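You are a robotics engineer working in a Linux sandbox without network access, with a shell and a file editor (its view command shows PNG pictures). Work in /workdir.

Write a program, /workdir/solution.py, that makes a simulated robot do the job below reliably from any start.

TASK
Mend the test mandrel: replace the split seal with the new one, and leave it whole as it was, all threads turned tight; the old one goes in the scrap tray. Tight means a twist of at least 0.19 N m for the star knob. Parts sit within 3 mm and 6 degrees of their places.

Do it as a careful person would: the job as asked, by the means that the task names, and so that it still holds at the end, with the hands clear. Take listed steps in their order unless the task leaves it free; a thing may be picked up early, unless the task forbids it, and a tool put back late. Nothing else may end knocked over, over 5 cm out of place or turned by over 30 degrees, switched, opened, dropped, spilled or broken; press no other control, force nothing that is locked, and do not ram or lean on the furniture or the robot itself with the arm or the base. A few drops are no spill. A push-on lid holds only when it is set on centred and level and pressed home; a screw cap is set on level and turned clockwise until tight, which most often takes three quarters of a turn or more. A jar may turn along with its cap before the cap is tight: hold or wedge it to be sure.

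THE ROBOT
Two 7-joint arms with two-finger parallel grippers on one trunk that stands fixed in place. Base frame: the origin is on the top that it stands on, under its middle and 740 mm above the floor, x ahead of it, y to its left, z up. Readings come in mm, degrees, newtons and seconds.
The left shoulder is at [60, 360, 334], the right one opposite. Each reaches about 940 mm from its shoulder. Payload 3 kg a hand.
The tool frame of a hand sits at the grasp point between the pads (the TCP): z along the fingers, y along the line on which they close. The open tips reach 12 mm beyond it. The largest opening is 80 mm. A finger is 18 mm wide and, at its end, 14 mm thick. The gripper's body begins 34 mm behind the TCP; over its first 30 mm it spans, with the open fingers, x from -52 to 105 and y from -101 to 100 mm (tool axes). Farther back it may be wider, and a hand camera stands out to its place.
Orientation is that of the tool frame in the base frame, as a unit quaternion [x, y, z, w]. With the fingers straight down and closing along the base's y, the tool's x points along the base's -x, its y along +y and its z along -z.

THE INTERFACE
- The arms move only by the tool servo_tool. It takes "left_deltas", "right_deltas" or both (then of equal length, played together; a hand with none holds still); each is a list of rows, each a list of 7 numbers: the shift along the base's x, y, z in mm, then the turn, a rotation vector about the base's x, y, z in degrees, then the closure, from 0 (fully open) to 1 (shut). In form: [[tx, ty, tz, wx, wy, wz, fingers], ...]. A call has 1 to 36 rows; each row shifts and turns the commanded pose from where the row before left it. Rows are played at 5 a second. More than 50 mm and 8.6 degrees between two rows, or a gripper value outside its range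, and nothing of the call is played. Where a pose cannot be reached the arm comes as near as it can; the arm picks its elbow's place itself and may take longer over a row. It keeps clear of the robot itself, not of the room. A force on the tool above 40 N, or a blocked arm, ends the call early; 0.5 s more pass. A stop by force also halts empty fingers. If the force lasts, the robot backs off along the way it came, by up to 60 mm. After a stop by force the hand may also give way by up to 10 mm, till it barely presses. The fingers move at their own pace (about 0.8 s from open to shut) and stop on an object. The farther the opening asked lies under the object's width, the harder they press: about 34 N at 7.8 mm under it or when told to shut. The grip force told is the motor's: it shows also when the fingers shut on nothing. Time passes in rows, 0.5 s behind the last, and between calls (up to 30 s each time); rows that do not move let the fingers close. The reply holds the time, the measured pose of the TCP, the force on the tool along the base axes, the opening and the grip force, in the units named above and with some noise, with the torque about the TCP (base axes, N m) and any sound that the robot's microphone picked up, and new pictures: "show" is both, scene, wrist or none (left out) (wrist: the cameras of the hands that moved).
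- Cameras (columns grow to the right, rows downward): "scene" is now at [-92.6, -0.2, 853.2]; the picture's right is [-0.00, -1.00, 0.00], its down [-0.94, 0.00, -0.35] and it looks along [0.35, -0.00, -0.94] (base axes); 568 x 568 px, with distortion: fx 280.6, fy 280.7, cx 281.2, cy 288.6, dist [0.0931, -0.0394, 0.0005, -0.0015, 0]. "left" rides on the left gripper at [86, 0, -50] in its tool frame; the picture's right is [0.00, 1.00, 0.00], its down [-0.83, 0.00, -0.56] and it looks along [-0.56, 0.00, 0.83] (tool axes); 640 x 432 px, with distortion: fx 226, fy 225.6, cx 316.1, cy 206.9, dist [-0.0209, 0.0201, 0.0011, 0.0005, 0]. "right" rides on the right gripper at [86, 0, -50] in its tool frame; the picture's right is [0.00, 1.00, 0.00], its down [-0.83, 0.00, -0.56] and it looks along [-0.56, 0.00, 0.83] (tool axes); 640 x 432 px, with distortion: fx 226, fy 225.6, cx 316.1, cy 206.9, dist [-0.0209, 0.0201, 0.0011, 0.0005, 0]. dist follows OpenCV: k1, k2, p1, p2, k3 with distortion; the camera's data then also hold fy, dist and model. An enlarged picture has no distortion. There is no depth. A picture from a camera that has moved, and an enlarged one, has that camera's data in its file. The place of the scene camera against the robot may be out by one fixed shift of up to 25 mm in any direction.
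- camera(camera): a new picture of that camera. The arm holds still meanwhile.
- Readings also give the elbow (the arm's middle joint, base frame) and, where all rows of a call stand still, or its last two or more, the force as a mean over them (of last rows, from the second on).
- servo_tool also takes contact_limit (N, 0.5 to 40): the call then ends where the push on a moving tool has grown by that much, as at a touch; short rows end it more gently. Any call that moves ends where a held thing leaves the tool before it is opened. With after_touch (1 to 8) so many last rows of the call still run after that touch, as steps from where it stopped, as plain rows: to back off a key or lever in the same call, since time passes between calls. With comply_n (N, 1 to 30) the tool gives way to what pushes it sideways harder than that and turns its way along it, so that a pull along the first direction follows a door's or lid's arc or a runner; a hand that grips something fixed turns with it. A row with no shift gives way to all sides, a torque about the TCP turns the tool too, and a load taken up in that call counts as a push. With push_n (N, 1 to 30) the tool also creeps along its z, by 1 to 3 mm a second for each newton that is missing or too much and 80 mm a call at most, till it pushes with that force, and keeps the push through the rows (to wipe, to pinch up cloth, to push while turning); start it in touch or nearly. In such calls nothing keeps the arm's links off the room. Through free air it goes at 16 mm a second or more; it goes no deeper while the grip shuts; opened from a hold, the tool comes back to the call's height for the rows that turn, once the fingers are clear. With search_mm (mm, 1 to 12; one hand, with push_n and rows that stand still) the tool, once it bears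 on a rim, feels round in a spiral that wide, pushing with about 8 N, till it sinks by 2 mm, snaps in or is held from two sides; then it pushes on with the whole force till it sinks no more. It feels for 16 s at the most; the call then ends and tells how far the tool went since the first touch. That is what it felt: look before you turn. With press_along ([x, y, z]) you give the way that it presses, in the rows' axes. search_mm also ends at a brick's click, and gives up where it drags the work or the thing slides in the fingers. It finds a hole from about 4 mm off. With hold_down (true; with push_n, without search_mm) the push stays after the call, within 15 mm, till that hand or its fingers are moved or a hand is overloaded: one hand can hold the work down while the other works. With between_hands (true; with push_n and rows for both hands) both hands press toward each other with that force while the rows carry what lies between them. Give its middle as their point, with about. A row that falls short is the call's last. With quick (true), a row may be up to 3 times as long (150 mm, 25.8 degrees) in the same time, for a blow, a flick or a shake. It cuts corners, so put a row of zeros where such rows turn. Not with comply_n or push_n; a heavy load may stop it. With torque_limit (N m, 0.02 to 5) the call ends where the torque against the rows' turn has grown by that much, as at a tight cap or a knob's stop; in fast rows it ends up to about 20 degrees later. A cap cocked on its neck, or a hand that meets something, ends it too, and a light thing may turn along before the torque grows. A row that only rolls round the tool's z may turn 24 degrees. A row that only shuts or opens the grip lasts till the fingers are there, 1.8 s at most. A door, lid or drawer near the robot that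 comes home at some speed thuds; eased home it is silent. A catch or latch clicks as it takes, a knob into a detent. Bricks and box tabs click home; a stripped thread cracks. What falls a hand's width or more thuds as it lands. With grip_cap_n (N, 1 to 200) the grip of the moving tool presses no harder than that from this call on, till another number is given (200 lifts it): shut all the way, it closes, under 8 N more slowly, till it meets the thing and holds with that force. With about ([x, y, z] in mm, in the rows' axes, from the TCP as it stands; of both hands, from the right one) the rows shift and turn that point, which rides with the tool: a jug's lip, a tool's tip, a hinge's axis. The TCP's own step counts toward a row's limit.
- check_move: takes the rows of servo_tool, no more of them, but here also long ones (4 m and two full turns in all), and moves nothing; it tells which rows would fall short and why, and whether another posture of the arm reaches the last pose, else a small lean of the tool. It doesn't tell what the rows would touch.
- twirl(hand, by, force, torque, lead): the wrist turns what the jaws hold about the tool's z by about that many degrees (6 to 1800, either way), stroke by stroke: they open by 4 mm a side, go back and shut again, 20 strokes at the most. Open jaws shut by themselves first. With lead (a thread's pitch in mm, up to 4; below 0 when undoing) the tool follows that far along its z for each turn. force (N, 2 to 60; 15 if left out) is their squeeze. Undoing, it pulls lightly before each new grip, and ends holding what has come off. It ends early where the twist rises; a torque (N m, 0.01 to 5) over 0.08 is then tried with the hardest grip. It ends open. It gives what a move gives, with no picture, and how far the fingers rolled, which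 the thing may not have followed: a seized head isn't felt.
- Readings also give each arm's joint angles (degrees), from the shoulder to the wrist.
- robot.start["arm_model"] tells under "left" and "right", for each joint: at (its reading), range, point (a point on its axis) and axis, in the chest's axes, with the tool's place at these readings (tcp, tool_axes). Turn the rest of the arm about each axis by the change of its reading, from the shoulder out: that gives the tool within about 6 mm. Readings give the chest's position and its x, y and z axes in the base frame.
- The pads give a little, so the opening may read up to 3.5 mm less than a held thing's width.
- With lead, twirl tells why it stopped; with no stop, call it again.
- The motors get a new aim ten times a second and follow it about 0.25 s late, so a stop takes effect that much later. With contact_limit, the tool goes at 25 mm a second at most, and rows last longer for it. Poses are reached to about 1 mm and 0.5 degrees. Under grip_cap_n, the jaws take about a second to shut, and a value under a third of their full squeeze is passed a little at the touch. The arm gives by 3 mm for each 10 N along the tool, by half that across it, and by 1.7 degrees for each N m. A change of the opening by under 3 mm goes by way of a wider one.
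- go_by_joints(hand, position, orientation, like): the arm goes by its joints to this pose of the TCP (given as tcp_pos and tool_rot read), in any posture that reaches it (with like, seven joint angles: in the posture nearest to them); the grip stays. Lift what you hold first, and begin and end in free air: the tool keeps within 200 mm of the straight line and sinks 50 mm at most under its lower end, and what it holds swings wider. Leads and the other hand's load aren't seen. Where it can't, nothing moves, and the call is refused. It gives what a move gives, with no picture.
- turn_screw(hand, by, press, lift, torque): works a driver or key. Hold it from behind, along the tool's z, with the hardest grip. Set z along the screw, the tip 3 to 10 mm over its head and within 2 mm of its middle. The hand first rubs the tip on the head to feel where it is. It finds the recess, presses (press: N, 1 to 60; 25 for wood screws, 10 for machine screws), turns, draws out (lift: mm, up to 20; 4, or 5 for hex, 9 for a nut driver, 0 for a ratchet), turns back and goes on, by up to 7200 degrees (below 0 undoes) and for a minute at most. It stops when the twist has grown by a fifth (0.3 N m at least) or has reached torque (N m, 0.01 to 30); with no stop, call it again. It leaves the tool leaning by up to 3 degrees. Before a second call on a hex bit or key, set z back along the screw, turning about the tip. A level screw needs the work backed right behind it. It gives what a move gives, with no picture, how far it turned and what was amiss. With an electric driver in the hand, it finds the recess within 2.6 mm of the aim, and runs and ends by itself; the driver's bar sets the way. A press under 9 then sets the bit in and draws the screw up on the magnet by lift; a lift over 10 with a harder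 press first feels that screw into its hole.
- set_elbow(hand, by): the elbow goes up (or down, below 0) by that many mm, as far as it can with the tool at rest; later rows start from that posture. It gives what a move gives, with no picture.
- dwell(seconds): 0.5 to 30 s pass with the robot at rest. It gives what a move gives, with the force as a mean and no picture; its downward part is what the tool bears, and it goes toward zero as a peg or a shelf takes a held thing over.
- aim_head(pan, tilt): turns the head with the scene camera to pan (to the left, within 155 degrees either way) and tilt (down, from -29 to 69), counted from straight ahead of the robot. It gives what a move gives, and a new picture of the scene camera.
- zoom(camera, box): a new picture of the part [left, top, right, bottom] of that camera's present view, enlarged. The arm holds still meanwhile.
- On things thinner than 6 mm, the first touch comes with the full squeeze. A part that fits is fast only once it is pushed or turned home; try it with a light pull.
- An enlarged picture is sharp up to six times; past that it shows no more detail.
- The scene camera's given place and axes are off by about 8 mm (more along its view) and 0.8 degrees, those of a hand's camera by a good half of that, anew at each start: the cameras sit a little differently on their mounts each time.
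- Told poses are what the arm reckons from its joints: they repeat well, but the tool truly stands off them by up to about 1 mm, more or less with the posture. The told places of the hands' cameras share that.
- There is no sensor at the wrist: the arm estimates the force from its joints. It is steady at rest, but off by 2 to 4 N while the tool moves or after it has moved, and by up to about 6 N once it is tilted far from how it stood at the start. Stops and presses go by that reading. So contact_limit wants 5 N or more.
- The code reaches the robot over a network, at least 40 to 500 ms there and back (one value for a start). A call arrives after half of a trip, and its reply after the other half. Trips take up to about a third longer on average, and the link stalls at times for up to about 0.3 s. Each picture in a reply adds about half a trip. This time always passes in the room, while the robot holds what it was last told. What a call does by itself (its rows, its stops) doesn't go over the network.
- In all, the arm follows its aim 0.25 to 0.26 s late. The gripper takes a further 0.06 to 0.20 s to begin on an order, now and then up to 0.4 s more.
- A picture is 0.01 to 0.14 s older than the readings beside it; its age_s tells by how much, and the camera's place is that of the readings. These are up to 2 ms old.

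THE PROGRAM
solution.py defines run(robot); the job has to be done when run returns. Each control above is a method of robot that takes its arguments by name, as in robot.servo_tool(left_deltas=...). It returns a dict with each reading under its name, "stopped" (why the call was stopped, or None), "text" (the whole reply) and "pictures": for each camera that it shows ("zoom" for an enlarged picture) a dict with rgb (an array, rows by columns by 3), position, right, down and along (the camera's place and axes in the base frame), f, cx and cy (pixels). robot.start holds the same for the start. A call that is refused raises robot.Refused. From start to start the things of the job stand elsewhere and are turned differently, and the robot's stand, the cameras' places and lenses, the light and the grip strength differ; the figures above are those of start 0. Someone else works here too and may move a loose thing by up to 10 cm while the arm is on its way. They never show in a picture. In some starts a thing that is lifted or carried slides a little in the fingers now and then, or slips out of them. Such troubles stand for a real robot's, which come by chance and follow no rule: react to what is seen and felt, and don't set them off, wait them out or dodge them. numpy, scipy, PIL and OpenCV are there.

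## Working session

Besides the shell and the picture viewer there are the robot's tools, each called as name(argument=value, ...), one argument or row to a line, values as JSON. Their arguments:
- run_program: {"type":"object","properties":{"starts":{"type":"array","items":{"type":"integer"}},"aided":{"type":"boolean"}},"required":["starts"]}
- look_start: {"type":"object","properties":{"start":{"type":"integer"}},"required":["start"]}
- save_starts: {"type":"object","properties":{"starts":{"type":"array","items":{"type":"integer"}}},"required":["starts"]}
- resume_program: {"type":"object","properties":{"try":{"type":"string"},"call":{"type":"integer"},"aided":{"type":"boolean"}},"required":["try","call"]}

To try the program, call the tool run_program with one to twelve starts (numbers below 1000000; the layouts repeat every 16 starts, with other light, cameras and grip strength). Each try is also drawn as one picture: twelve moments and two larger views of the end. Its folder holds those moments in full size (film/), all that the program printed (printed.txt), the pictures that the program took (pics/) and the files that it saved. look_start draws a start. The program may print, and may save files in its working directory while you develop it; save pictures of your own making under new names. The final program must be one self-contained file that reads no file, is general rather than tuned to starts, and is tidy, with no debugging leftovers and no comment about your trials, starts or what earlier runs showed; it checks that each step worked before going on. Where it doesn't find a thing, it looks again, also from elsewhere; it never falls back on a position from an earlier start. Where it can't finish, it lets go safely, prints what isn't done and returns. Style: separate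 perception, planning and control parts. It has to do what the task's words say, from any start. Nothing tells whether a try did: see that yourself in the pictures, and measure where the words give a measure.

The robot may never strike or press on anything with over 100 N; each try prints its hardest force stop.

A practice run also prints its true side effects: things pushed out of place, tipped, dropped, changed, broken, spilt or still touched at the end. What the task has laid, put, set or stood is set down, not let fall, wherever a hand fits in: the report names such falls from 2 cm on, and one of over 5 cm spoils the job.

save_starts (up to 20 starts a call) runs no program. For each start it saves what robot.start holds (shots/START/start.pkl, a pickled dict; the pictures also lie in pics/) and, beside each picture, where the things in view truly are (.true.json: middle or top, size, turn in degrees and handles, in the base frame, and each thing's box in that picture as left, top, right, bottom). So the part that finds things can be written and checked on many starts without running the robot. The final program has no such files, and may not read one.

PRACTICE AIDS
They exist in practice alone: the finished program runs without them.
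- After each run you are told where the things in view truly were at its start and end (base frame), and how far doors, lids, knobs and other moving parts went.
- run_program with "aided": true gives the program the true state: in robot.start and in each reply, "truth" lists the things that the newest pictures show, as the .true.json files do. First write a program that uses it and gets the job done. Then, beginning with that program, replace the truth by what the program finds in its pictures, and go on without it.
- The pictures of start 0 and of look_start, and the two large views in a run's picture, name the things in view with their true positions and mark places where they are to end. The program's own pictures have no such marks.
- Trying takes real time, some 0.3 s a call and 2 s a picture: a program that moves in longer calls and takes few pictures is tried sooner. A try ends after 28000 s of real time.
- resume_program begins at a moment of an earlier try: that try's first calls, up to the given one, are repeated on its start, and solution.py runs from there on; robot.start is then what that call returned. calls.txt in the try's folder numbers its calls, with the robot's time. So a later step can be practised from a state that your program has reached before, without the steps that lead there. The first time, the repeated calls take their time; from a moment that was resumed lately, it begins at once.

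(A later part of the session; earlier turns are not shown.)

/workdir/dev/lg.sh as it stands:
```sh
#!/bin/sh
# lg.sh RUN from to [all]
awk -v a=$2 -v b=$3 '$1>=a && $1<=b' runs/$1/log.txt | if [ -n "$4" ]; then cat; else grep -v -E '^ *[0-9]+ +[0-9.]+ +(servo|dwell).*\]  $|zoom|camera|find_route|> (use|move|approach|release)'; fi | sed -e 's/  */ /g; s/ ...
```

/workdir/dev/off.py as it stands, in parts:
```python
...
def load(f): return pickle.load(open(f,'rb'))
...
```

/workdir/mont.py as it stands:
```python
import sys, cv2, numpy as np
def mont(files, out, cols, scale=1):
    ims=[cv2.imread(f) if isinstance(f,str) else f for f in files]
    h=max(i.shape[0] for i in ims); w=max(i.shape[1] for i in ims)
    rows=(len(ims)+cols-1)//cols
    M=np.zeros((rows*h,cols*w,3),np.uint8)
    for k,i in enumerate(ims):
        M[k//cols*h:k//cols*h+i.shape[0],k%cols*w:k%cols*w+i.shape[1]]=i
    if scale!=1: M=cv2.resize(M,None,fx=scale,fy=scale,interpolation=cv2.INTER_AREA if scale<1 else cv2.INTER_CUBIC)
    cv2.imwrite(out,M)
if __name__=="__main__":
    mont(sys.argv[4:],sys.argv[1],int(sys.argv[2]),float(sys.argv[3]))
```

View /workdir/start0/pics/000_scene.png

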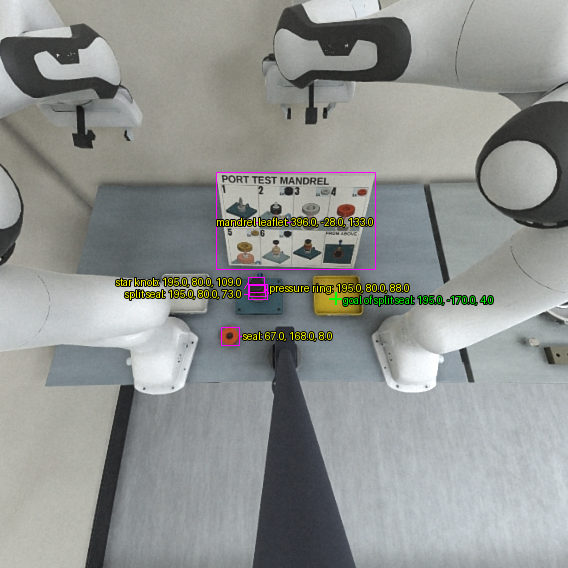

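```bash
cd /workdir && W=230 dev/lg.sh 013_start2 0 400 all | grep -n -E 'go_by|use|REFUSED|!|Traceback' | head -40; echo; W=230 dev/lg.sh 013_start13 0 400 all | grep -n -E 'go_by|use|REFUSED|!|Traceback' | head -30
```

```text
2: 2 5.3 go_by l 0 {'like': [70.0, 0.0, -70.0, 58.0, 0.0, 122.0, 0.0]} [512.7 360.1 716.2] [-0.2 0. 0. ] F [1.1 0.7 0.3] Tz -0.01 w 79.9 0.1 q [55 0 -54 58 0 122 0] 
30: 22 35.2 > use (right)
78: 55 277.8 > use (right)
111: 75 304.7 ! lay_down the pressure ring is not where it was laid
112: 75 304.7 ! move the pressure ring is not where it was laid
132: 86 321.0 > use (right)
146: 91 332.8 ! approach the pressure ring is not where it was
147: 91 332.8 ! pick the pressure ring is not where it was
148: 91 332.8 ! move the pressure ring is not where it was
168: 102 349.2 > use (right)
182: 107 360.8 ! approach the pressure ring is not where it was
183: 107 360.8 ! pick the pressure ring is not where it was
184: 107 360.8 ! move the pressure ring is not where it was
205: 119 378.3 > use (right)
246: 141 416.0 ! lay_down the pressure ring is not where it was laid
247: 141 416.0 ! move the pressure ring is not where it was laid
267: 152 432.9 > use (right)
310: 174 468.7 > use (left)
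314: 179 484.1 go_by r 0 {'like': [70.0, 0.0, -70.0, 58.0, 0.0, 122.0, 0.0]} [596.2 -246. 598.5] [-18.6 -25.8 -32.3] F [3.1 -1. -1. ] Tz -0.2 w 79.5 0.0 q [-46 26 97 81 -66 119 59] stopped (right hand): the force on the tool passed it
316: 181 488.2 go_by l 0 {'like': [0.0, 0.0, 0.0, 58.0, 0.0, 122.0, 0.0]} [512.4 359.9 716.5] [0.1 0.1 0.1] F [-1.4 -1.1 0.7] Tz -0.05 w 79.9 0.1 q [12 0 -12 58 0 122 0] 
360: 211 531.6 > use (right)
363: 215 543.5 go_by l 0 {'like': [70.0, 0.0, -70.0, 58.0, 0.0, 122.0, 0.0]} [513. 360.4 716.4] [-0.1 0.1 -0.3] F [-0.2 0.8 0.1] Tz -0.08 w 79.9 0.0 q [58 0 -59 58 1 122 0] 
364: 216 543.5 REFUSED servo_tool row 1 steps farther than a row can; nothing moved
369: 217 544.9 > use (right)
372: 219 544.9 REFUSED servo_tool row 1 steps farther than a row can; nothing moved
377: 220 547.5 > use (right)
380: 222 547.5 REFUSED servo_tool row 1 steps farther than a row can; nothing moved
385: 223 550.2 > use (right)
388: 225 550.2 REFUSED servo_tool row 1 steps farther than a row can; nothing moved
393: 226 553.0 > use (right)
396: 228 553.0 REFUSED servo_tool row 1 steps farther than a row can; nothing moved
401: 229 555.5 > use (right)
404: 231 555.5 REFUSED servo_tool row 1 steps farther than a row can; nothing moved
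406: 233 555.5 REFUSED servo_tool row 1 steps farther than a row can; nothing moved
407: 233 555.5 Traceback (most recent call last):

2: 2 5.2 go_by l 0 {'like': [70.0, 0.0, -70.0, 58.0, 0.0, 122.0, 0.0]} [512.7 360.2 716.8] [-0.2 0.1 -0. ] F [3.2 -0.8 1.1] Tz 0.02 w 79.9 0.0 q [55 0 -55 58 0 122 0] 
30: 22 33.9 > use (right)
78: 55 278.1 > use (right)
113: 75 306.0 > use (left)
117: 80 322.5 go_by r 0 {'like': [70.0, 0.0, -70.0, 58.0, 0.0, 122.0, 0.0]} [517.8 -335.8 574.4] [8.5 19.8 -5.6] F [-1.3 0.4 2.7] Tz 0.13 w 79.6 0.1 q [-68 32 106 78 -31 129 20] stopped (right hand): the arm was blocked; the commanded
119: 82 326.4 go_by l 0 {'like': [0.0, 0.0, 0.0, 58.0, 0.0, 122.0, 0.0]} [512.7 360.2 716.6] [0. 0. -0.1] F [1. -0.5 2.6] Tz -0.08 w 79.9 0.1 q [9 0 -9 58 0 122 0] 
163: 112 369.4 > use (right)
166: 116 380.4 go_by l 0 {'like': [70.0, 0.0, -70.0, 58.0, 0.0, 122.0, 0.0]} [512.3 359.8 716.9] [0.1 0. -0.1] F [0.8 -0.4 1.8] Tz -0.2 w 79.9 0.0 q [59 0 -59 58 0 122 0] 
168: 118 384.3 go_by r 0 {'like': [0.0, 0.0, 0.0, 58.0, 0.0, 122.0, 0.0]} [545.1 -291.9 570.9] [12.8 19.6 -15.3] F [-0.9 0.4 0. ] Tz 0.08 w 79.6 0.0 q [-50 16 80 75 -29 124 6] stopped (right hand): the arm was blocked; the commanded p
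169: 119 384.3 REFUSED servo_tool row 1 steps farther than a row can; nothing moved
174: 120 385.6 > use (right)
177: 122 388.9 go_by l 0 {'like': [42.311467046605244, 0.0, -42.311467046605244, 58.0, 0.0, 122.0, 0.0]} [512.9 360.2 717. ] [-0.2 0. 0. ] F [0.9 -1.7 2. ] Tz -0.3 w 79.9 0.1 q [44 0 -44 58 0 122 0] 
179: 124 388.9 REFUSED servo_tool row 1 steps farther than a row can; nothing moved
184: 125 391.6 > use (right)
187: 127 391.6 REFUSED servo_tool row 1 steps farther than a row can; nothing moved
192: 128 394.1 > use (right)
195: 130 394.1 REFUSED servo_tool row 1 steps farther than a row can; nothing moved
200: 131 396.8 > use (right)
203: 133 396.8 REFUSED servo_tool row 1 steps farther than a row can; nothing moved
208: 134 399.4 > use (right)
211: 136 399.4 REFUSED servo_tool row 1 steps farther than a row can; nothing moved
213: 138 399.4 REFUSED servo_tool row 1 steps farther than a row can; nothing moved
214: 138 399.4 Traceback (most recent call last):
```

```bash
cd /workdir && W=215 dev/lg.sh 013_start0 0 130 all | grep -v -E 'zoom|camera|find_route' | cut -c1-200
```

```text
 1 2.7 servo l 10 [504.5 359.2 616.4] [0.1 -0.1 0.1] F [0.1 0.8 1.5] Tz -0.08 w 80.0 0.0 q [-4 -15 3 92 1 102 -1] 
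 2 5.7 go_by l 0 {'like': [70.0, 0.0, -70.0, 58.0, 0.0, 122.0, 0.0]} [513.1 360. 716.5] [0.2 -0.1 -0.2] F [0. 1.3 0.9] Tz -0.27 w 80.0 0.1 q [62 0 -63 58 0 122 0] 
 3 8.7 servo r 11 [299. -59.5 400.9] [-0.3 33.8 -0.1] F [2.4 0.7 2.8] Tz 0.18 w 80.0 0.0 q [29 -16 9 124 23 98 36] 
 3 8.7 > survey ((mandrel), (leaflet))
 6 11.8 servo r 7 [299.4 171.1 400.6] [-0. 34. -0.1] F [0.5 -0.9 1.6] Tz 0.02 w 80.0 0.0 q [39 16 20 89 23 94 57] 
 7 11.8 = find_leaflet () <[301. -22.9 0. ] tilt 0.0 head -2> 
 7 11.8 = find_plate () <[196. 82.3 0. ] tilt 0.0 head 0> 
 7 11.8 = find_tray (True) <[194.8 -164. 0. ] tilt 0.0 head 0> 
 7 11.8 = find_tray (False) <[207. 318. 0.] tilt 0.0 head -1> 
 9 17.8 servo r 10 [195.7 82.4 165.5] [32.8 -0.1 -0. ] F [0.8 1. 0.7] Tz 0.11 w 80.0 0.1 q [46 2 26 144 -2 33 42] 
 12 24.6 servo r 26 [195.8 82. 165.6] [-147. -0. 0.1] F [1.9 1.6 0.6] Tz -0.06 w 80.0 0.0 q [39 2 33 144 -3 34 -138] 
 15 29.0 servo r 14 [196. 82.3 165.7] [122.8 0.1 0.1] F [0.4 1.2 0.2] Tz 0.12 w 80.0 0.1 q [42 2 31 144 -2 34 -48] 
 16 29.0 = calibrate (star knob) ([-0.6 -0.2 -7.1 0. -0.2 -0.1], <[195.1 80.8 0. ] tilt 0.0 head 0>) TRUE [195.0, 80.0, 109.0] tilt 0
 18 35.2 servo r 20 [299.7 -59.9 401.3] [0.3 34. 0.3] F [2.6 1.4 0.8] Tz 0.09 w 80.0 0.0 q [26 -16 12 124 23 99 35] 
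 18 35.2 > survey ((scrap tray, new seal), (leaflet, seal tray))
 21 38.4 servo r 7 [300. 170.2 400.4] [-0.1 34.1 -0. ] F [1.8 -1. 0.7] Tz 0.07 w 80.0 0.1 q [36 16 23 90 23 94 57] 
 22 38.4 = find_leaflet () <[299.9 -25.4 0. ] tilt 0.0 head -2> 
 22 38.4 = find_tray (True) <[193.8 -169.2 0. ] tilt 0.0 head 0> 
 22 38.4 = find_tray (False) <[204.4 318.8 0. ] tilt 0.0 head 0> 
 22 38.4 = find_part (new seal) <[67.3 168. 7.9] tilt 0.0 head -33> TRUE [67.0, 168.0, 8.0] tilt 0
 22 38.4 > move (star knob, method)
 22 38.4 > pick (star knob, [195.1 80.8 109. ])
 22 38.4 > use (right)
 22 38.4 > approach (star knob)
 24 45.7 servo r 19 [195.7 80.2 145.3] [123.1 -0.3 -0.1] F [0.2 1.8 -0.3] Tz 0.06 w 80.0 0.1 q [38 6 34 145 -6 30 -46] 
 25 46.7 servo r 1 [195.9 80.5 145.7] [122.9 -0.2 -0. ] F [0.3 1.7 -0.4] Tz 0.06 w 80.0 0.0 q [38 6 34 145 -6 30 -46] 
 26 46.7 = fit_on_post (star knob) (<[194.8 80.5 108.5] tilt 0.0 head 30>, 0.97) TRUE [195.0, 80.0, 109.0] tilt 0
 26 46.7 = approach (star knob) [194.8 80.5 116.5 123. 0. ] TRUE [195.0, 80.0, 109.0] tilt 0
 27 48.6 servo r 1 [195.9 80.5 145.6] [122.9 -0.2 -0. ] F [0.2 1.4 -0.4] Tz 0.0 w 53.0 0.1 q [38 6 34 145 -6 30 -46] 
 28 49.6 servo r 1 [196.1 80.4 141.6] [122.9 -0.2 -0. ] F [0.2 1.8 0.7] Tz 0.1 w 53.0 0.0 q [38 6 34 145 -7 30 -45] 
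 29 50.6 servo r 1 [194.9 80.4 140.4] [122.9 -0.2 -0. ] F [0.6 1.9 0.6] Tz 0.07 w 53.0 0.1 q [38 6 34 145 -7 30 -45] 
 30 53.2 servo r 9 {'cl': 8} [194.8 80.6 116.5] [122.9 -0.2 -0. ] F [0. 0.5 2. ] Tz -0.04 w 53.0 0.0 q [40 11 32 145 -12 26 -41] 
 31 54.9 servo r 1 [194.9 80.7 116.6] [122.9 -0.2 -0. ] F [0.4 0.1 2.4] Tz 0.09 w 45.2 33.7 q [40 11 32 145 -12 26 -41] 
 31 54.9 > unscrew ([194.8 80.5 116.5 123. 0. ])
 32 88.0 twirl r 0 {'by': -360, 'force': 25, 'lead': -1.5} [195.2 79.8 117.8] [-57.4 -0.4 0.1] F [0.4 0.9 0. ] Tz 0.02 w 68.5 0.1 q [4 23 64 143 -40 34 -201] ['fingers rolled: -360.0']
 33 89.0 servo r 1 [195.2 80.3 117.8] [-57.4 -0.4 0.2] F [1. 1.1 -0.4] Tz 0.0 w 68.5 0.1 q [3 24 65 142 -42 35 -200] 
 34 124.0 twirl r 0 {'by': -360, 'force': 25, 'lead': -1.5} [195.2 80. 119.3] [-56.9 0.1 0.1] F [1. 1.1 -1.2] Tz 0.19 w 68.5 0.0 q [-1 28 69 142 -46 36 -198] ['fingers rolled: -360.0']
 35 125.0 servo r 1 [195.2 80. 119.3] [-56.9 0.1 0.1] F [0.9 1.3 -1.4] Tz 0.21 w 68.5 0.1 q [-1 28 69 142 -46 36 -198] 
 36 160.4 twirl r 0 {'by': -360, 'force': 25, 'lead': -1.5} [195.1 80. 120.5] [-56.5 0.1 0.4] F [-0.3 0.8 -1. ] Tz 0.03 w 68.5 0.0 q [-3 30 71 142 -50 38 -196] ['fingers rolled: -360.0']
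 37 161.4 servo r 1 [195.1 80. 120.5] [-56.5 0.1 0.4] F [-0.3 1.1 -0.9] Tz 0.06 w 68.5 0.2 q [-3 30 71 142 -50 38 -196] 
 38 196.3 twirl r 0 {'by': -360, 'force': 25, 'lead': -1.5} [195.1 79.8 122.7] [-56. -0.4 -0.3] F [1.4 1.2 -0.8] Tz -0.01 w 69.4 0.0 q [-5 32 73 141 -51 41 -196] ['fingers rolled: -360.0']
 39 197.4 servo r 1 [195.2 80.9 122.7] [-55.9 0. 0. ] F [0.9 0.4 -0.7] Tz -0.01 w 69.4 0.1 q [-5 32 73 141 -52 41 -195] 
 40 231.9 twirl r 0 {'by': -360, 'force': 25, 'lead': -1.5} [195.2 80.1 124.4] [-55.2 -0.2 0.2] F [0.1 0.9 0.1] Tz 0.14 w 68.3 0.0 q [-6 34 74 141 -53 42 -195] ['fingers rolled: -360.0']
 41 233.0 servo r 1 [195.2 80.1 124.4] [-55.2 -0.2 0.2] F [0.1 1.1 0.1] Tz 0.06 w 68.3 0.1 q [-6 34 74 141 -53 42 -195] 
 42 264.9 twirl r 0 {'by': -360, 'force': 25, 'lead': -1.5} [195.4 80.5 130.4] [-54.9 0. 0.3] F [-0.1 1.8 -2.1] Tz -0.02 w 45.5 19.7 q [-8 35 76 141 -54 44 -195] it has come off its thread and is stil
 43 265.9 servo r 1 [195.4 80.5 130.2] [-54.9 0. 0.3] F [0.2 2. -1.7] Tz -0.07 w 45.3 32.8 q [-8 35 76 141 -54 44 -195] 
 44 267.9 servo r 6 {'cl': 22} [195.5 80.3 159.1] [-54.9 0.1 0.1] F [1.2 0.7 -1.6] Tz 0.0 w 45.3 33.1 q [-14 34 84 141 -50 47 -197] 
 44 267.9 > lay_down (function)
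 46 276.6 servo r 36 [240.8 -18. 148.7] [44.3 -0. 0.1] F [-0.1 2.8 -0.4] Tz 0.06 w 45.3 33.7 q [-67 10 126 158 -17 29 30] 
 47 279.1 servo r 8 [250.8 -40. 146.3] [-15.3 -0. -0.2] F [0. 1.6 -1.3] Tz 0.05 w 45.3 33.2 q [-79 11 135 161 -17 28 86] 
 48 279.1 = find_leaflet () <[299.9 -25.4 0. ] tilt 0.0 head -2> 
 48 279.1 = find_tray (True) <[194.2 -168.8 0. ] tilt 0.0 head 0> 
 48 279.1 = find_tray (False) None 
 48 279.1 = find_part (new seal) None TRUE [67.0, 168.0, 8.0] tilt 0
 49 281.4 servo r 3 [251.8 -39.9 63.8] [-15.9 -0.1 -0.2] F [0.2 1.6 0.2] Tz 0.1 w 45.2 33.8 q [-80 -12 146 158 30 13 54] 
 50 281.4 = fit_held (star knob) (<[0.6 0.4 7.1] tilt 179.8 head -86>, 0.87) world <[251.3 -39.4 56.7] tilt 0.1 head -110> TRUE [252.0, -40.0, 57.0] tilt 0
 51 284.6 servo r 8 {'cl': 8} [252.6 -40.5 26.7] [-15.9 -0.1 -0.1] F [-0.8 2.4 -0.1] Tz 0.1 w 45.2 32.6 q [-77 -23 149 153 59 14 31] 
 52 286.7 servo r 6 {'cl': 6} [252.2 -40.3 20.8] [-15.9 -0.1 -0.2] F [0.9 1.2 0.4] Tz 0.04 w 45.2 32.8 q [-72 -26 144 152 66 16 26] stopped in row 6 (right hand): TOUCH
 52 286.7 > release ()
 53 287.9 servo r 1 [252.1 -40.3 20.8] [-15.9 -0.1 -0.2] F [0.8 1.3 0.5] Tz 0.04 w 53.2 0.0 q [-72 -26 145 152 66 16 26] 
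 54 289.6 servo r 4 [251.9 -40.8 62.4] [-15.9 -0. -0.2] F [0.8 1.9 -1.7] Tz -0.07 w 53.2 0.2 q [-59 -18 130 156 50 18 39] 
 55 291.0 servo r 1 [251.9 -40.7 62.8] [-15.9 0. 0.2] F [0.1 1. -1.2] Tz 0.02 w 80.0 0.1 q [-60 -18 130 156 50 18 39] 
 56 291.0 = fit_lying (star knob) (<[252. -40.1 13.1] tilt 0.0 head 10>, 0.97) TRUE [252.0, -40.0, 13.0] tilt 0
 56 291.0 > move (pressure ring, method)
 56 291.0 > pick (pressure ring, [195.1 80.8 88. ])
 56 291.0 > use (right)
 56 291.0 > approach (pressure ring)
 58 297.3 servo r 22 [195.1 80.9 145. ] [123.6 0.5 0.1] F [0.8 1.6 0.6] Tz 0.06 w 80.0 0.0 q [2 14 68 144 -25 34 -33] 
 59 298.3 servo r 1 [194.9 80.7 139.1] [123.3 0.6 0.1] F [1. 1.3 0.9] Tz 0.07 w 80.0 0.1 q [4 15 66 144 -27 33 -31] 
 60 298.3 = fit_on_post (pressure ring) (<[195.1 80.4 87.7] tilt 0.0 head -32>, 1.00) TRUE [195.0, 80.0, 88.0] tilt 0
 60 298.3 = approach (pressure ring) [195.1 80.4 95.2 123. 0. ] TRUE [195.0, 80.0, 88.0] tilt 0
 61 300.3 servo r 1 [194.9 80.7 139.1] [123.3 0.6 0.1] F [1.2 1.1 0.7] Tz 0.12 w 53.0 0.0 q [4 15 66 144 -27 33 -31] 
 62 301.5 servo r 2 [194.2 80.7 119.1] [123.3 0.6 0.1] F [1.3 1.3 1.5] Tz 0.14 w 53.0 0.1 q [10 19 59 143 -32 32 -27] 
 63 302.5 servo r 1 [195.2 80.4 118.8] [123.3 0.6 0.1] F [0.1 1.5 1.2] Tz 0.04 w 53.0 0.0 q [10 19 59 143 -32 32 -27] 
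 64 304.9 servo r 8 {'cl': 8} [195.8 80.3 95.5] [123.3 0.6 0.1] F [0.5 1.4 0.9] Tz -0.04 w 53.0 0.1 q [15 22 53 142 -39 30 -23] 
 65 306.6 servo r 1 [195.4 80.2 95.6] [123.3 0.6 0.1] F [0.8 1.1 0.9] Tz 0.08 w 45.5 34.0 q [15 22 53 142 -39 30 -23] 
 66 309.2 servo r 9 {'cl': 22} [195.1 79.9 139.1] [123.3 0.6 0.1] F [-1.4 2. -3. ] Tz -0.08 w 45.5 33.7 q [4 15 66 144 -26 33 -32] 
 66 309.2 > lay_down (function)
 68 312.0 servo r 5 [160.1 -39.4 145.3] [118.2 0.7 0.3] F [0.8 2.6 -2.7] Tz 0.03 w 45.5 34.1 q [-55 24 119 165 -40 34 -18] 
 69 312.0 = find_leaflet () <[299.9 -25.4 0. ] tilt 0.0 head -2> 
 69 312.0 = find_tray (True) None 
 69 312.0 = find_tray (False) None 
 69 312.0 = find_part (new seal) None TRUE [67.0, 168.0, 8.0] tilt 0
 69 312.0 = find_part (star knob) <[251.8 -39.4 13. ] tilt 0.0 head 10> TRUE [252.0, -40.0, 13.0] tilt 0
 70 315.4 servo r 3 [160.4 -40.3 57.1] [118. 0.8 0. ] F [0.6 1.5 -1.6] Tz 0.02 w 45.5 34.0 q [17 13 44 163 -48 13 -11] 
 71 315.4 = fit_held (pressure ring) (<[-0.8 0.3 7.9] tilt 179.6 head -25>, 0.94) world <[159.9 -39.8 49.2] tilt 0.4 head -37> TRUE [160.0, -41.0, 49.0] tilt 0
 72 318.4 servo r 8 {'cl': 8} [161.7 -40.6 20. ] [118.2 0.8 0. ] F [-0.3 1.8 -0.5] Tz -0.11 w 45.5 33.7 q [28 22 29 157 -70 12 6] 
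 73 320.8 servo r 6 {'cl': 6} [160.9 -40.8 14.5] [118. 0.8 0. ] F [1. 1.4 1.5] Tz -0.13 w 45.5 33.9 q [29 23 28 156 -73 12 9] stopped in row 6 (right hand): TOUCH
 73 320.8 > release ()
 74 322.0 servo r 1 [160.9 -40.8 14.4] [118. 0.8 0. ] F [0.9 2.1 1.4] Tz -0.17 w 52.5 0.1 q [29 23 28 156 -73 12 9] 
 75 323.6 servo r 4 [161.3 -41. 56.4] [118. 0.8 0. ] F [0.1 2. -1.9] Tz 0.04 w 52.5 0.2 q [16 13 44 162 -49 13 -10] 
 76 325.0 servo r 1 [161.2 -40.8 56.3] [118. 0.8 0. ] F [0.5 1.7 -1.8] Tz 0.08 w 79.5 0.2 q [16 13 44 162 -49 13 -10] 
 77 325.0 = fit_lying (pressure ring) (<[161.2 -40.7 7. ] tilt 0.0 head -18>, 1.00) TRUE [161.0, -41.0, 7.0] tilt 0
 77 325.0 > move (split seal, method)
 77 325.0 > pick (split seal, [194.2 -168.8 0. ])
 77 325.0 > use (left)
 79 331.7 servo r 21 [300.5 -59.7 400.6] [-0.2 34. -0.2] F [0.6 1. 0.3] Tz 0.13 w 79.5 0.0 q [-14 -23 46 123 31 105 25] 
 80 335.5 servo r 14 [504.2 -360.1 616.8] [-0. 0.2 -0.1] F [-0.9 1.4 -1.2] Tz -0.05 w 79.5 0.0 q [-26 -16 21 92 6 103 -5] 
 81 339.1 go_by r 0 {'like': [70.0, 0.0, -70.0, 58.0, 0.0, 122.0, 0.0]} [512.5 -360.3 716.6] [0.2 0.2 0. ] F [0.1 1.2 0. ] Tz 0.09 w 79.5 0.0 q [47 0 -48 58 0 122 0] 
 82 340.8 servo l 4 [504. 360.5 616.2] [0.2 -0.1 -0.1] F [1. -0.7 2.2] Tz -0.22 w 80.0 0.0 q [63 -24 -45 92 -18 105 16] 
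 83 343.5 go_by l 0 {'like': [0.0, 0.0, 0.0, 58.0, 0.0, 122.0, 0.0]} [512.5 359.8 716.5] [-0.1 0.1 -0.1] F [-1.2 0.6 1. ] Tz -0.02 w 80.0 0.0 q [9 0 -9 58 0 122 0] 
 84 348.3 servo l 19 [300. 59.1 400.4] [-0.1 33.8 0.2] F [1.2 0.7 -0.1] Tz -0.31 w 80.0 0.1 q [24 -16 14 124 23 99 35] 
 86 351.4 servo l 10 [195.6 80.3 165.8] [-24.2 -0.2 0. ] F [0.2 0.7 1.8] Tz -0.19 w 80.0 0.1 q [39 -26 32 171 24 34 24] 
 89 358.2 servo l 26 [195.9 80. 165.1] [155.8 -0. -0.1] F [0.2 0.5 2.2] Tz -0.16 w 80.0 0.1 q [69 -23 -6 172 -4 32 -137] 
 92 362.7 servo l 14 [195.7 80.1 165.1] [-114. -0.1 0.1] F [0.9 1.2 2.4] Tz -0.14 w 80.0 0.1 q [54 -23 13 172 10 32 -56] 
 93 362.7 = calibrate (split seal) ([-1. 0.3 4.2 0.1 -0.1 -0.2], <[195.2 80.7 0. ] tilt 0.0 head -0>) TRUE [195.0, 80.0, 73.0] tilt 0
 93 362.7 > approach (split seal)
 95 365.2 servo l 2 [195.9 80.7 145.8] [-114.1 0.1 0.1] F [0.5 1.2 0.5] Tz -0.21 w 80.0 0.2 q [54 -19 13 172 9 27 -56] 
 96 366.2 servo l 1 [195.9 80.6 139.4] [-114.1 0.1 0.1] F [0.1 0.3 1.8] Tz -0.11 w 80.0 0.1 q [54 -17 13 172 9 25 -56] 
 97 366.2 = fit_on_post (split seal) (<[195.3 81. 73.2] tilt 0.0 head -0>, 0.92) TRUE [195.0, 80.0, 73.0] tilt 0
 97 366.2 = approach (split seal) [195.3 81. 79.7 -114.2 0. ] TRUE [195.0, 80.0, 73.0] tilt 0
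 98 368.1 servo l 1 [195.9 80.6 139.4] [-114.1 -0.1 0.1] F [0.1 0.6 1.6] Tz -0.22 w 61.0 0.0 q [54 -17 13 172 9 25 -56] 
 99 369.6 servo l 3 [195.6 80.3 104.4] [-114.1 0.1 0.1] F [-0.1 0.6 2. ] Tz -0.09 w 61.0 0.0 q [52 -8 14 172 7 16 -55] 
 100 370.6 servo l 1 [195.3 80.7 104.3] [-114.1 -0.1 0.1] F [0.5 0.4 1.8] Tz -0.34 w 61.0 0.1 q [52 -8 14 172 7 16 -55] 
 101 373.0 servo l 8 {'cl': 8} [195.5 80.9 79.9] [-114.1 0.1 0.1] F [0.7 0.7 1.4] Tz -0.11 w 61.0 0.0 q [49 -1 15 171 1 10 -51] 
 102 374.7 servo l 1 [195.5 80.8 79.9] [-114.1 -0.1 0.1] F [1.1 1.3 2. ] Tz -0.22 w 52.9 33.8 q [49 -1 15 171 2 10 -51] 
 103 377.9 servo l 12 {'cl': 22} [195.5 81.4 138.6] [-114.1 -0.1 0.1] F [-0.1 0.4 0.7] Tz -0.34 w 52.9 33.7 q [53 -17 14 172 9 25 -56] 
 103 377.9 > lay_down (function)
 105 381.3 servo l 11 [194.5 -169.5 144.7] [-40.7 -0.1 0.3] F [1.2 1.8 1.5] Tz -0.15 w 52.9 34.1 q [54 17 21 128 -11 36 43] 
 106 381.3 = find_leaflet () <[299.9 -25.4 0. ] tilt 0.0 head -2> 
 106 381.3 = find_tray (True) <[193.4 -170. 0. ] tilt 0.0 head 0> 
 106 381.3 = find_tray (False) None 
 106 381.3 = find_part (new seal) None TRUE [67.0, 168.0, 8.0] tilt 0
 106 381.3 = find_part (star knob) <[252.2 -40.1 13.1] tilt 0.0 head 10> TRUE [252.0, -40.0, 13.0] tilt 0
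 106 381.3 = find_part (pressure ring) <[160.8 -40.9 7. ] tilt 0.0 head -23> TRUE [161.0, -41.0, 7.0] tilt 0
 107 383.9 servo l 3 [193.8 -169.3 60.2] [-40.9 -0.4 0. ] F [0.6 1.9 0.9] Tz -0.13 w 52.9 34.0 q [58 28 16 127 -18 26 48] 
 108 383.9 = fit_held (split seal) (<[-0.5 0.7 7. ] tilt 179.8 head 66>, 0.99) world <[194.7 -169.1 53.2] tilt 0.1 head 73> TRUE [195.0, -170.0, 53.0] tilt 0
 109 386.8 servo l 8 {'cl': 8} [193.4 -168.7 22.9] [-40.7 -0.3 -0. ] F [-0.3 0.7 1.8] Tz -0.03 w 52.9 33.3 q [60 34 14 125 -20 23 49] 
 110 388.9 servo l 6 {'cl': 6} [193.6 -168.8 19.1] [-40.7 -0.1 0. ] F [-0.6 0.9 2.7] Tz -0.16 w 52.9 33.9 q [60 34 14 125 -20 23 49] stopped in row 6 (left hand): TOUCH
 110 388.9 > release ()
 111 390.1 servo l 1 [193.6 -168.8 19. ] [-40.7 -0.1 0. ] F [-0.6 0.6 2.1] Tz -0.15 w 60.9 0.1 q [60 34 14 125 -20 23 49] 
 112 391.8 servo l 4 [193.4 -168.7 60.8] [-40.7 -0.3 -0. ] F [0.2 1.7 1.1] Tz -0.21 w 60.9 0.1 q [58 28 16 127 -18 27 48] 
 113 393.0 servo l 1 [193.4 -168.8 60.6] [-40.7 -0.3 -0. ] F [0.2 1.8 1.2] Tz -0.26 w 79.9 0.0 q [58 28 16 127 -18 27 47] 
 114 393.0 = fit_lying (split seal) (<[194.3 -168.9 12. ] tilt 0.0 head 2>, 0.80) TRUE [195.0, -169.0, 12.0] tilt 0
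 114 393.0 > move (new seal, method)
 114 393.0 > pick (new seal, [195.2 80.7 73. ])
 114 393.0 > use (right)
 116 397.4 servo l 14 [300. 60.3 400. ] [-0. 33.9 -0.1] F [0.7 1.9 1.1] Tz -0.26 w 79.9 0.1 q [32 -15 6 124 22 98 36] 
 117 401.2 servo l 14 [505.8 360.6 616.6] [0.1 0. -0.1] F [-0.3 -0.5 0.4] Tz -0.18 w 79.9 0.1 q [20 -15 -16 92 -4 103 4] 
 118 403.6 go_by l 0 {'like': [70.0, 0.0, -70.0, 58.0, 0.0, 122.0, 0.0]} [513. 359.9 717. ] [0.1 0. -0.1] F [0.7 0.8 2.8] Tz -0.23 w 79.9 0.0 q [58 0 -58 58 0 122 0] 
 119 405.2 servo r 4 [504.8 -360.2 616.5] [0.1 0.2 0. ] F [2.3 0.3 1.1] Tz -0.02 w 79.5 0.1 q [49 -20 -37 92 -12 104 10] 
 120 407.6 go_by r 0 {'like': [0.0, 0.0, 0.0, 58.0, 0.0, 122.0, 0.0]} [512.5 -360.1 716.6] [0. 0. -0.2] F [0.3 2. -0.9] Tz 0.06 w 79.5 0.1 q [8 0 -8 58 0 122 0] 
 121 412.4 servo r 19 [300. -59.6 400.4] [0.1 33.8 0.3] F [1.2 1.5 0.8] Tz 0.43 w 79.5 0.0 q [22 -16 15 124 24 99 34] 
 121 412.4 > approach (new seal)
 123 418.2 servo r 16 [66.8 167.8 145.1] [104.4 0.1 0.3] F [0.8 1.9 0.7] Tz -0.04 w 79.5 0.2 q [49 18 40 131 -19 36 -2] 
 124 418.2 = find_leaflet () <[299.9 -25.4 0. ] tilt 0.0 head -2> 
 124 418.2 = find_tray (True) None 
 124 418.2 = find_tray (False) <[204. 318.8 0. ] tilt 0.0 head 0> 
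 124 418.2 = find_part (new seal) <[67.2 168.6 8. ] tilt 0.0 head 12> TRUE [67.0, 168.0, 8.0] tilt 0
 124 418.2 = find_part (star knob) None TRUE [252.0, -40.0, 13.0] tilt 0
 124 418.2 = find_part (pressure ring) None TRUE [161.0, -41.0, 7.0] tilt 0
 124 418.2 = find_part (split seal) None TRUE [195.0, -169.0, 12.0] tilt 0
 125 421.0 servo r 3 [67.6 167.6 57.2] [104.3 0.1 0.3] F [1.5 1.6 1. ] Tz -0.04 w 79.5 0.0 q [56 30 30 129 -32 28 7] 
 126 421.0 = fit_lying (new seal) (<[66.6 168.6 8. ] tilt 0.0 head 13>, 1.00) TRUE [67.0, 168.0, 8.0] tilt 0
 126 421.0 = approach (new seal) [66.6 168.6 14.5 104.2 0. ] TRUE [67.0, 168.0, 8.0] tilt 0
 127 422.9 servo r 1 [67.7 167.6 57.3] [104.3 0.1 0.3] F [1.2 1.3 0.4] Tz -0.14 w 60.5 0.0 q [56 30 30 129 -32 28 7] 
 128 424.1 servo r 2 [67.4 168.7 38.8] [104.3 0.1 0.3] F [-0.1 1.2 2.4] Tz 0.06 w 60.5 0.1 q [58 33 28 128 -34 26 8] 
 129 425.2 servo r 1 [66.2 168.7 39.1] [104.3 0.1 0.3] F [1. 1.5 1.8] Tz -0.07 w 60.5 0.0 q [58 33 28 128 -34 26 8] 
 130 427.6 servo r 8 {'cl': 8} [65.9 168.6 15.3] [104.3 0.1 0.3] F [0.9 1.1 1.7] Tz 0.12 w 60.5 0.0 q [60 36 25 127 -36 24 10] 
```

```bash
cd /workdir && W=230 dev/lg.sh 013_start11 41 50 all | cut -c1-220; echo; W=200 dev/lg.sh 016_start12 0 60 all | cut -c1-170 | head -50; python3 - <<'E'
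import json,glob
for s in range(16):
    t=json.load(open(glob.glob(f'shots/{s}/pics/*scene.true.json')[0]))
    t=t if isinstance(t,list) else t.get('things',t)
    print(s,[(x['name'],x.get('tilt')) for x in t if 'seal' in x['name']])
print(t)
E
```

```text
 41 245.4 servo r 1 [195.8 -21.1 124. ] [118.7 0.2 -0.1] F [-0.4 1. -0.1] Tz -0.01 w 68.0 0.0 q [42 -5 28 162 6 22 -54] 
 42 281.1 twirl r 0 {'by': -360, 'force': 25, 'lead': -1.5} [194.5 -19.7 130.4] [118.7 0.6 -0.2] F [0.2 -1.2 -0.7] Tz -0.07 w 44.8 21.0 q [42 -7 28 162 6 24 -54] it has come off its thread and is still held ['fingers rol
 43 282.4 servo r 1 [194.5 -19.7 130.2] [118.7 0.6 -0.2] F [0.3 -1.1 -0.6] Tz -0.09 w 44.5 34.5 q [42 -7 28 162 6 24 -54] 
 44 284.2 servo r 6 {'cl': 22} [195. -19.5 158.9] [118.7 0.6 -0.2] F [1.6 -0.8 -0.1] Tz -0.05 w 44.5 34.1 q [44 -13 27 162 10 30 -57] 
 44 284.2 > lay_down (function)
 45 284.2 = find_route (generator) ([310. 30. 21.5 212.3 0.1], ([194.5 -19.7 158.4 118.7 0.6], [309.9 29.9 145. 212.3 0.1], [310. 30. 63.5 212.3 0.1])) 
 46 287.1 servo r 14 [262.9 8.8 149.9] [173.1 -0.1 0.2] F [0.7 -1.8 0.3] Tz 0.1 w 0.0 27.9 q [43 -2 18 152 1 29 -113] stopped in row 10 (right hand): the held thing left the tool; the commanded pose is now the measured o
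 46 287.1 ! lay_down the right arm was stopped: stopped in row 10 (right hand): the held thing left the tool; the commanded pose is now the measured one
 46 287.1 ! move the right arm was stopped: stopped in row 10 (right hand): the held thing left the tool; the commanded pose is now the measured one
 46 287.1 > back_off ()
 47 288.1 dwell r 0 {'seconds': 0.5} [262.9 9. 150.1] [173. -0.1 0.1] F [0.5 -1.7 0.5] Tz 0.1 w 0.0 27.4 q [43 -2 18 152 1 29 -113] 
 47 288.1 > move (star knob, method)
 49 290.8 servo r 10 [195.5 -21.1 166.2] [118.2 -0.1 -0.1] F [0.2 0.1 -0.1] Tz -0.03 w 0.0 26.7 q [45 -14 26 162 12 31 -58] 
 50 290.8 zoom {'camera': 'right', 'box': [236, 150, 398, 320]}
 50 290.8 = fit_on_post (star knob) (<[200.6 -27.4 109.2] tilt 0.0 head 16>, 0.20) TRUE [371.0, 94.0, 13.0] tilt 180
 50 290.8 > survey ((star knob))

0 [('seal', 0), ('split seal', 0)]
1 [('seal', 0), ('split seal', 0)]
2 [('seal', 0), ('split seal', 0)]
3 [('seal', 0), ('split seal', 0)]
4 [('seal', 0), ('split seal', 0), ('seal tray', 0)]
5 [('seal', 0), ('split seal', 0)]
6 [('split seal', 0)]
7 [('seal', 0), ('split seal', 0), ('seal tray', 0)]
8 [('seal', 0), ('split seal', 0)]
9 [('seal', 0), ('split seal', 0)]
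10 [('seal', 0), ('split seal', 0), ('seal tray', 0)]
11 [('seal', 0), ('split seal', 0)]
12 [('seal', 0), ('split seal', 0)]
13 [('seal', 0), ('split seal', 0), ('seal tray', 0)]
14 [('seal', 0), ('split seal', 0), ('seal tray', 0)]
15 [('seal', 0), ('split seal', 0)]
[{'name': 'distance sleeve', 'centre': [195.0, 80.0, 45.0], 'size': [36.0, 36.0, 20.0], 'yaw': -90.0, 'tilt': 0, 'foot_top_z': [35.0, 55.0], 'box': [299, 362, 319, 371]}, {'name': 'backing ring', 'centre': [195.0, 80.0, 60.0], 'size': [46.0, 46.0, 10.0], 'yaw': -90.0, 'tilt': 0, 'foot_top_z': [55.0, 65.0], 'box': [297, 359, 322, 365]}, {'name': 'seal', 'centre': [98.0, 189.0, 8.0], 'size': [54.0, 54.0, 16.0], 'yaw': 22.0, 'tilt': 0, 'foot_top_z': [0.0, 16.0], 'box': [214, 363, 244, 391]}, {'name': 'pressure ring', 'centre': [195.0, 80.0, 88.0], 'size': [46.0, 46.0, 14.0], 'yaw': -90.0, 'tilt': 0, 'foot_top_z': [81.0, 95.0], 'box': [297, 337, 322, 355]}, {'name': 'star knob', 'centre': [195.0, 80.0, 109.0], 'size': [46.0, 46.0, 26.0], 'yaw': -90.0, 'tilt': 0, 'foot_top_z': [96.0, 122.0], 'box': [297, 321, 322, 345]}, {'name': 'split seal', 'centre': [195.0, 80.0, 73.0], 'size': [54.0, 54.0, 16.0], 'yaw': -90.0, 'tilt': 0, 'foot_top_z': [65.0, 81.0], 'box': [294, 341, 325, 363]}, {'name': 'scrap', 'top': [195.0, -170.0, 4.0], 'size': [144.0, 124.0], 'yaw': -90.0}, {'name': 'mandrel leaflet', 'centre': [462.0, 86.0, 133.0], 'size': [420.0, 193.0, 265.0], 'yaw': -93.0, 'tilt': 0, 'foot_top_z': [0.0, 265.0], 'box': [280, 143, 519, 377]}, {'name': 'scrap tray', 'centre': [195.0, -170.0, 11.0], 'size': [150.0, 130.0, 22.0], 'yaw': -90.0, 'tilt': 0, 'foot_top_z': [0.0, 22.0], 'box': [369, 397, 470, 494]}]awk: fatal: cannot open file `runs/016_start12/log.txt' for reading: No such file or directory
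```

```bash
cd /workdir && python3 dev/off.py 4 0.6 013_start2 75 91 141 013_start0 77 126 114 56 && ls runs/013_start11/*.pkl | tr '\n' ' ' | sed 's/runs.013_start11.//g'
```

```text
p004.pkl p007.pkl p010.pkl p013.pkl p016.pkl p019.pkl p022.pkl p026.pkl p050.pkl p053.pkl p056.pkl p059.pkl p062.pkl p065.pkl p068.pkl p072.pkl p075.pkl p078.pkl p081.pkl p084.pkl p087.pkl p090.pkl p094.pkl p097.pkl p100.pkl p103.pkl p106.pkl p109.pkl p112.pkl p116.pkl p119.pkl p122.pkl p126.pkl p129.pkl p132.pkl p135.pkl p139.pkl p142.pkl p145.pkl p148.pkl p151.pkl p154.pkl p157.pkl states.pkl 
```

View /workdir/pics/m.png

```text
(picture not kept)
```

```bash
cd /workdir && python3 dev/off.py 3 0.8 013_start11 53 56 59 62 65 68 && cat runs/016_start12/printed.txt | head -50; nproc
```

```text
free 0.06 (109.0, -86.0)
grip 44.2 27.8 0.01
106.2 108.2 0.02 0.79 0.81 (109.0, -86.0)  []
104.2 105.8 0.84 1.1 1.0 (109.0, -86.0)  []
102.2 104.0 0.99 0.93 0.87 (109.0, -86.0)  []
97.2 98.5 0.82 0.8 0.62 (109.0, -86.0)  []
92.2 93.2 0.55 0.39 0.41 (109.0, -86.0)  []
87.2 88.2 0.39 0.51 0.64 (109.0, -86.0)  []
82.2 82.7 0.54 0.36 0.33 (109.0, -86.0)  []
72.2 74.0 0.36 1.0 0.9 (109.0, -86.0)  []
62.2 63.2 0.9 0.61 0.63 (109.0, -86.0)  []
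52.2 53.0 0.47 0.56 0.51 (109.0, -86.0)  []
32.2 33.5 0.52 0.57 0.55 (109.0, -86.0)  []
12.2 14.0 0.58 0.9 0.79 (109.0, -86.0)  []
-7.8 -7.2 0.8 0.42 0.41 (109.0, -86.0)  []
-2.8 -2.6 0.44 0.22 0.21 (109.0, -81.0)  []
2.2 2.5 0.09 0.13 0.05 (109.0, -76.0)  []
12.2 11.9 0.14 -0.32 -0.03 (109.0, -66.0)  []
32.2 32.3 0.02 0.05 0.13 (109.0, -46.0)  []
22.2 22.6 0.08 0.17 0.15 (109.0, -55.0)  []
2.2 2.3 0.19 0.11 0.11 (109.0, -74.0)  []
2
```

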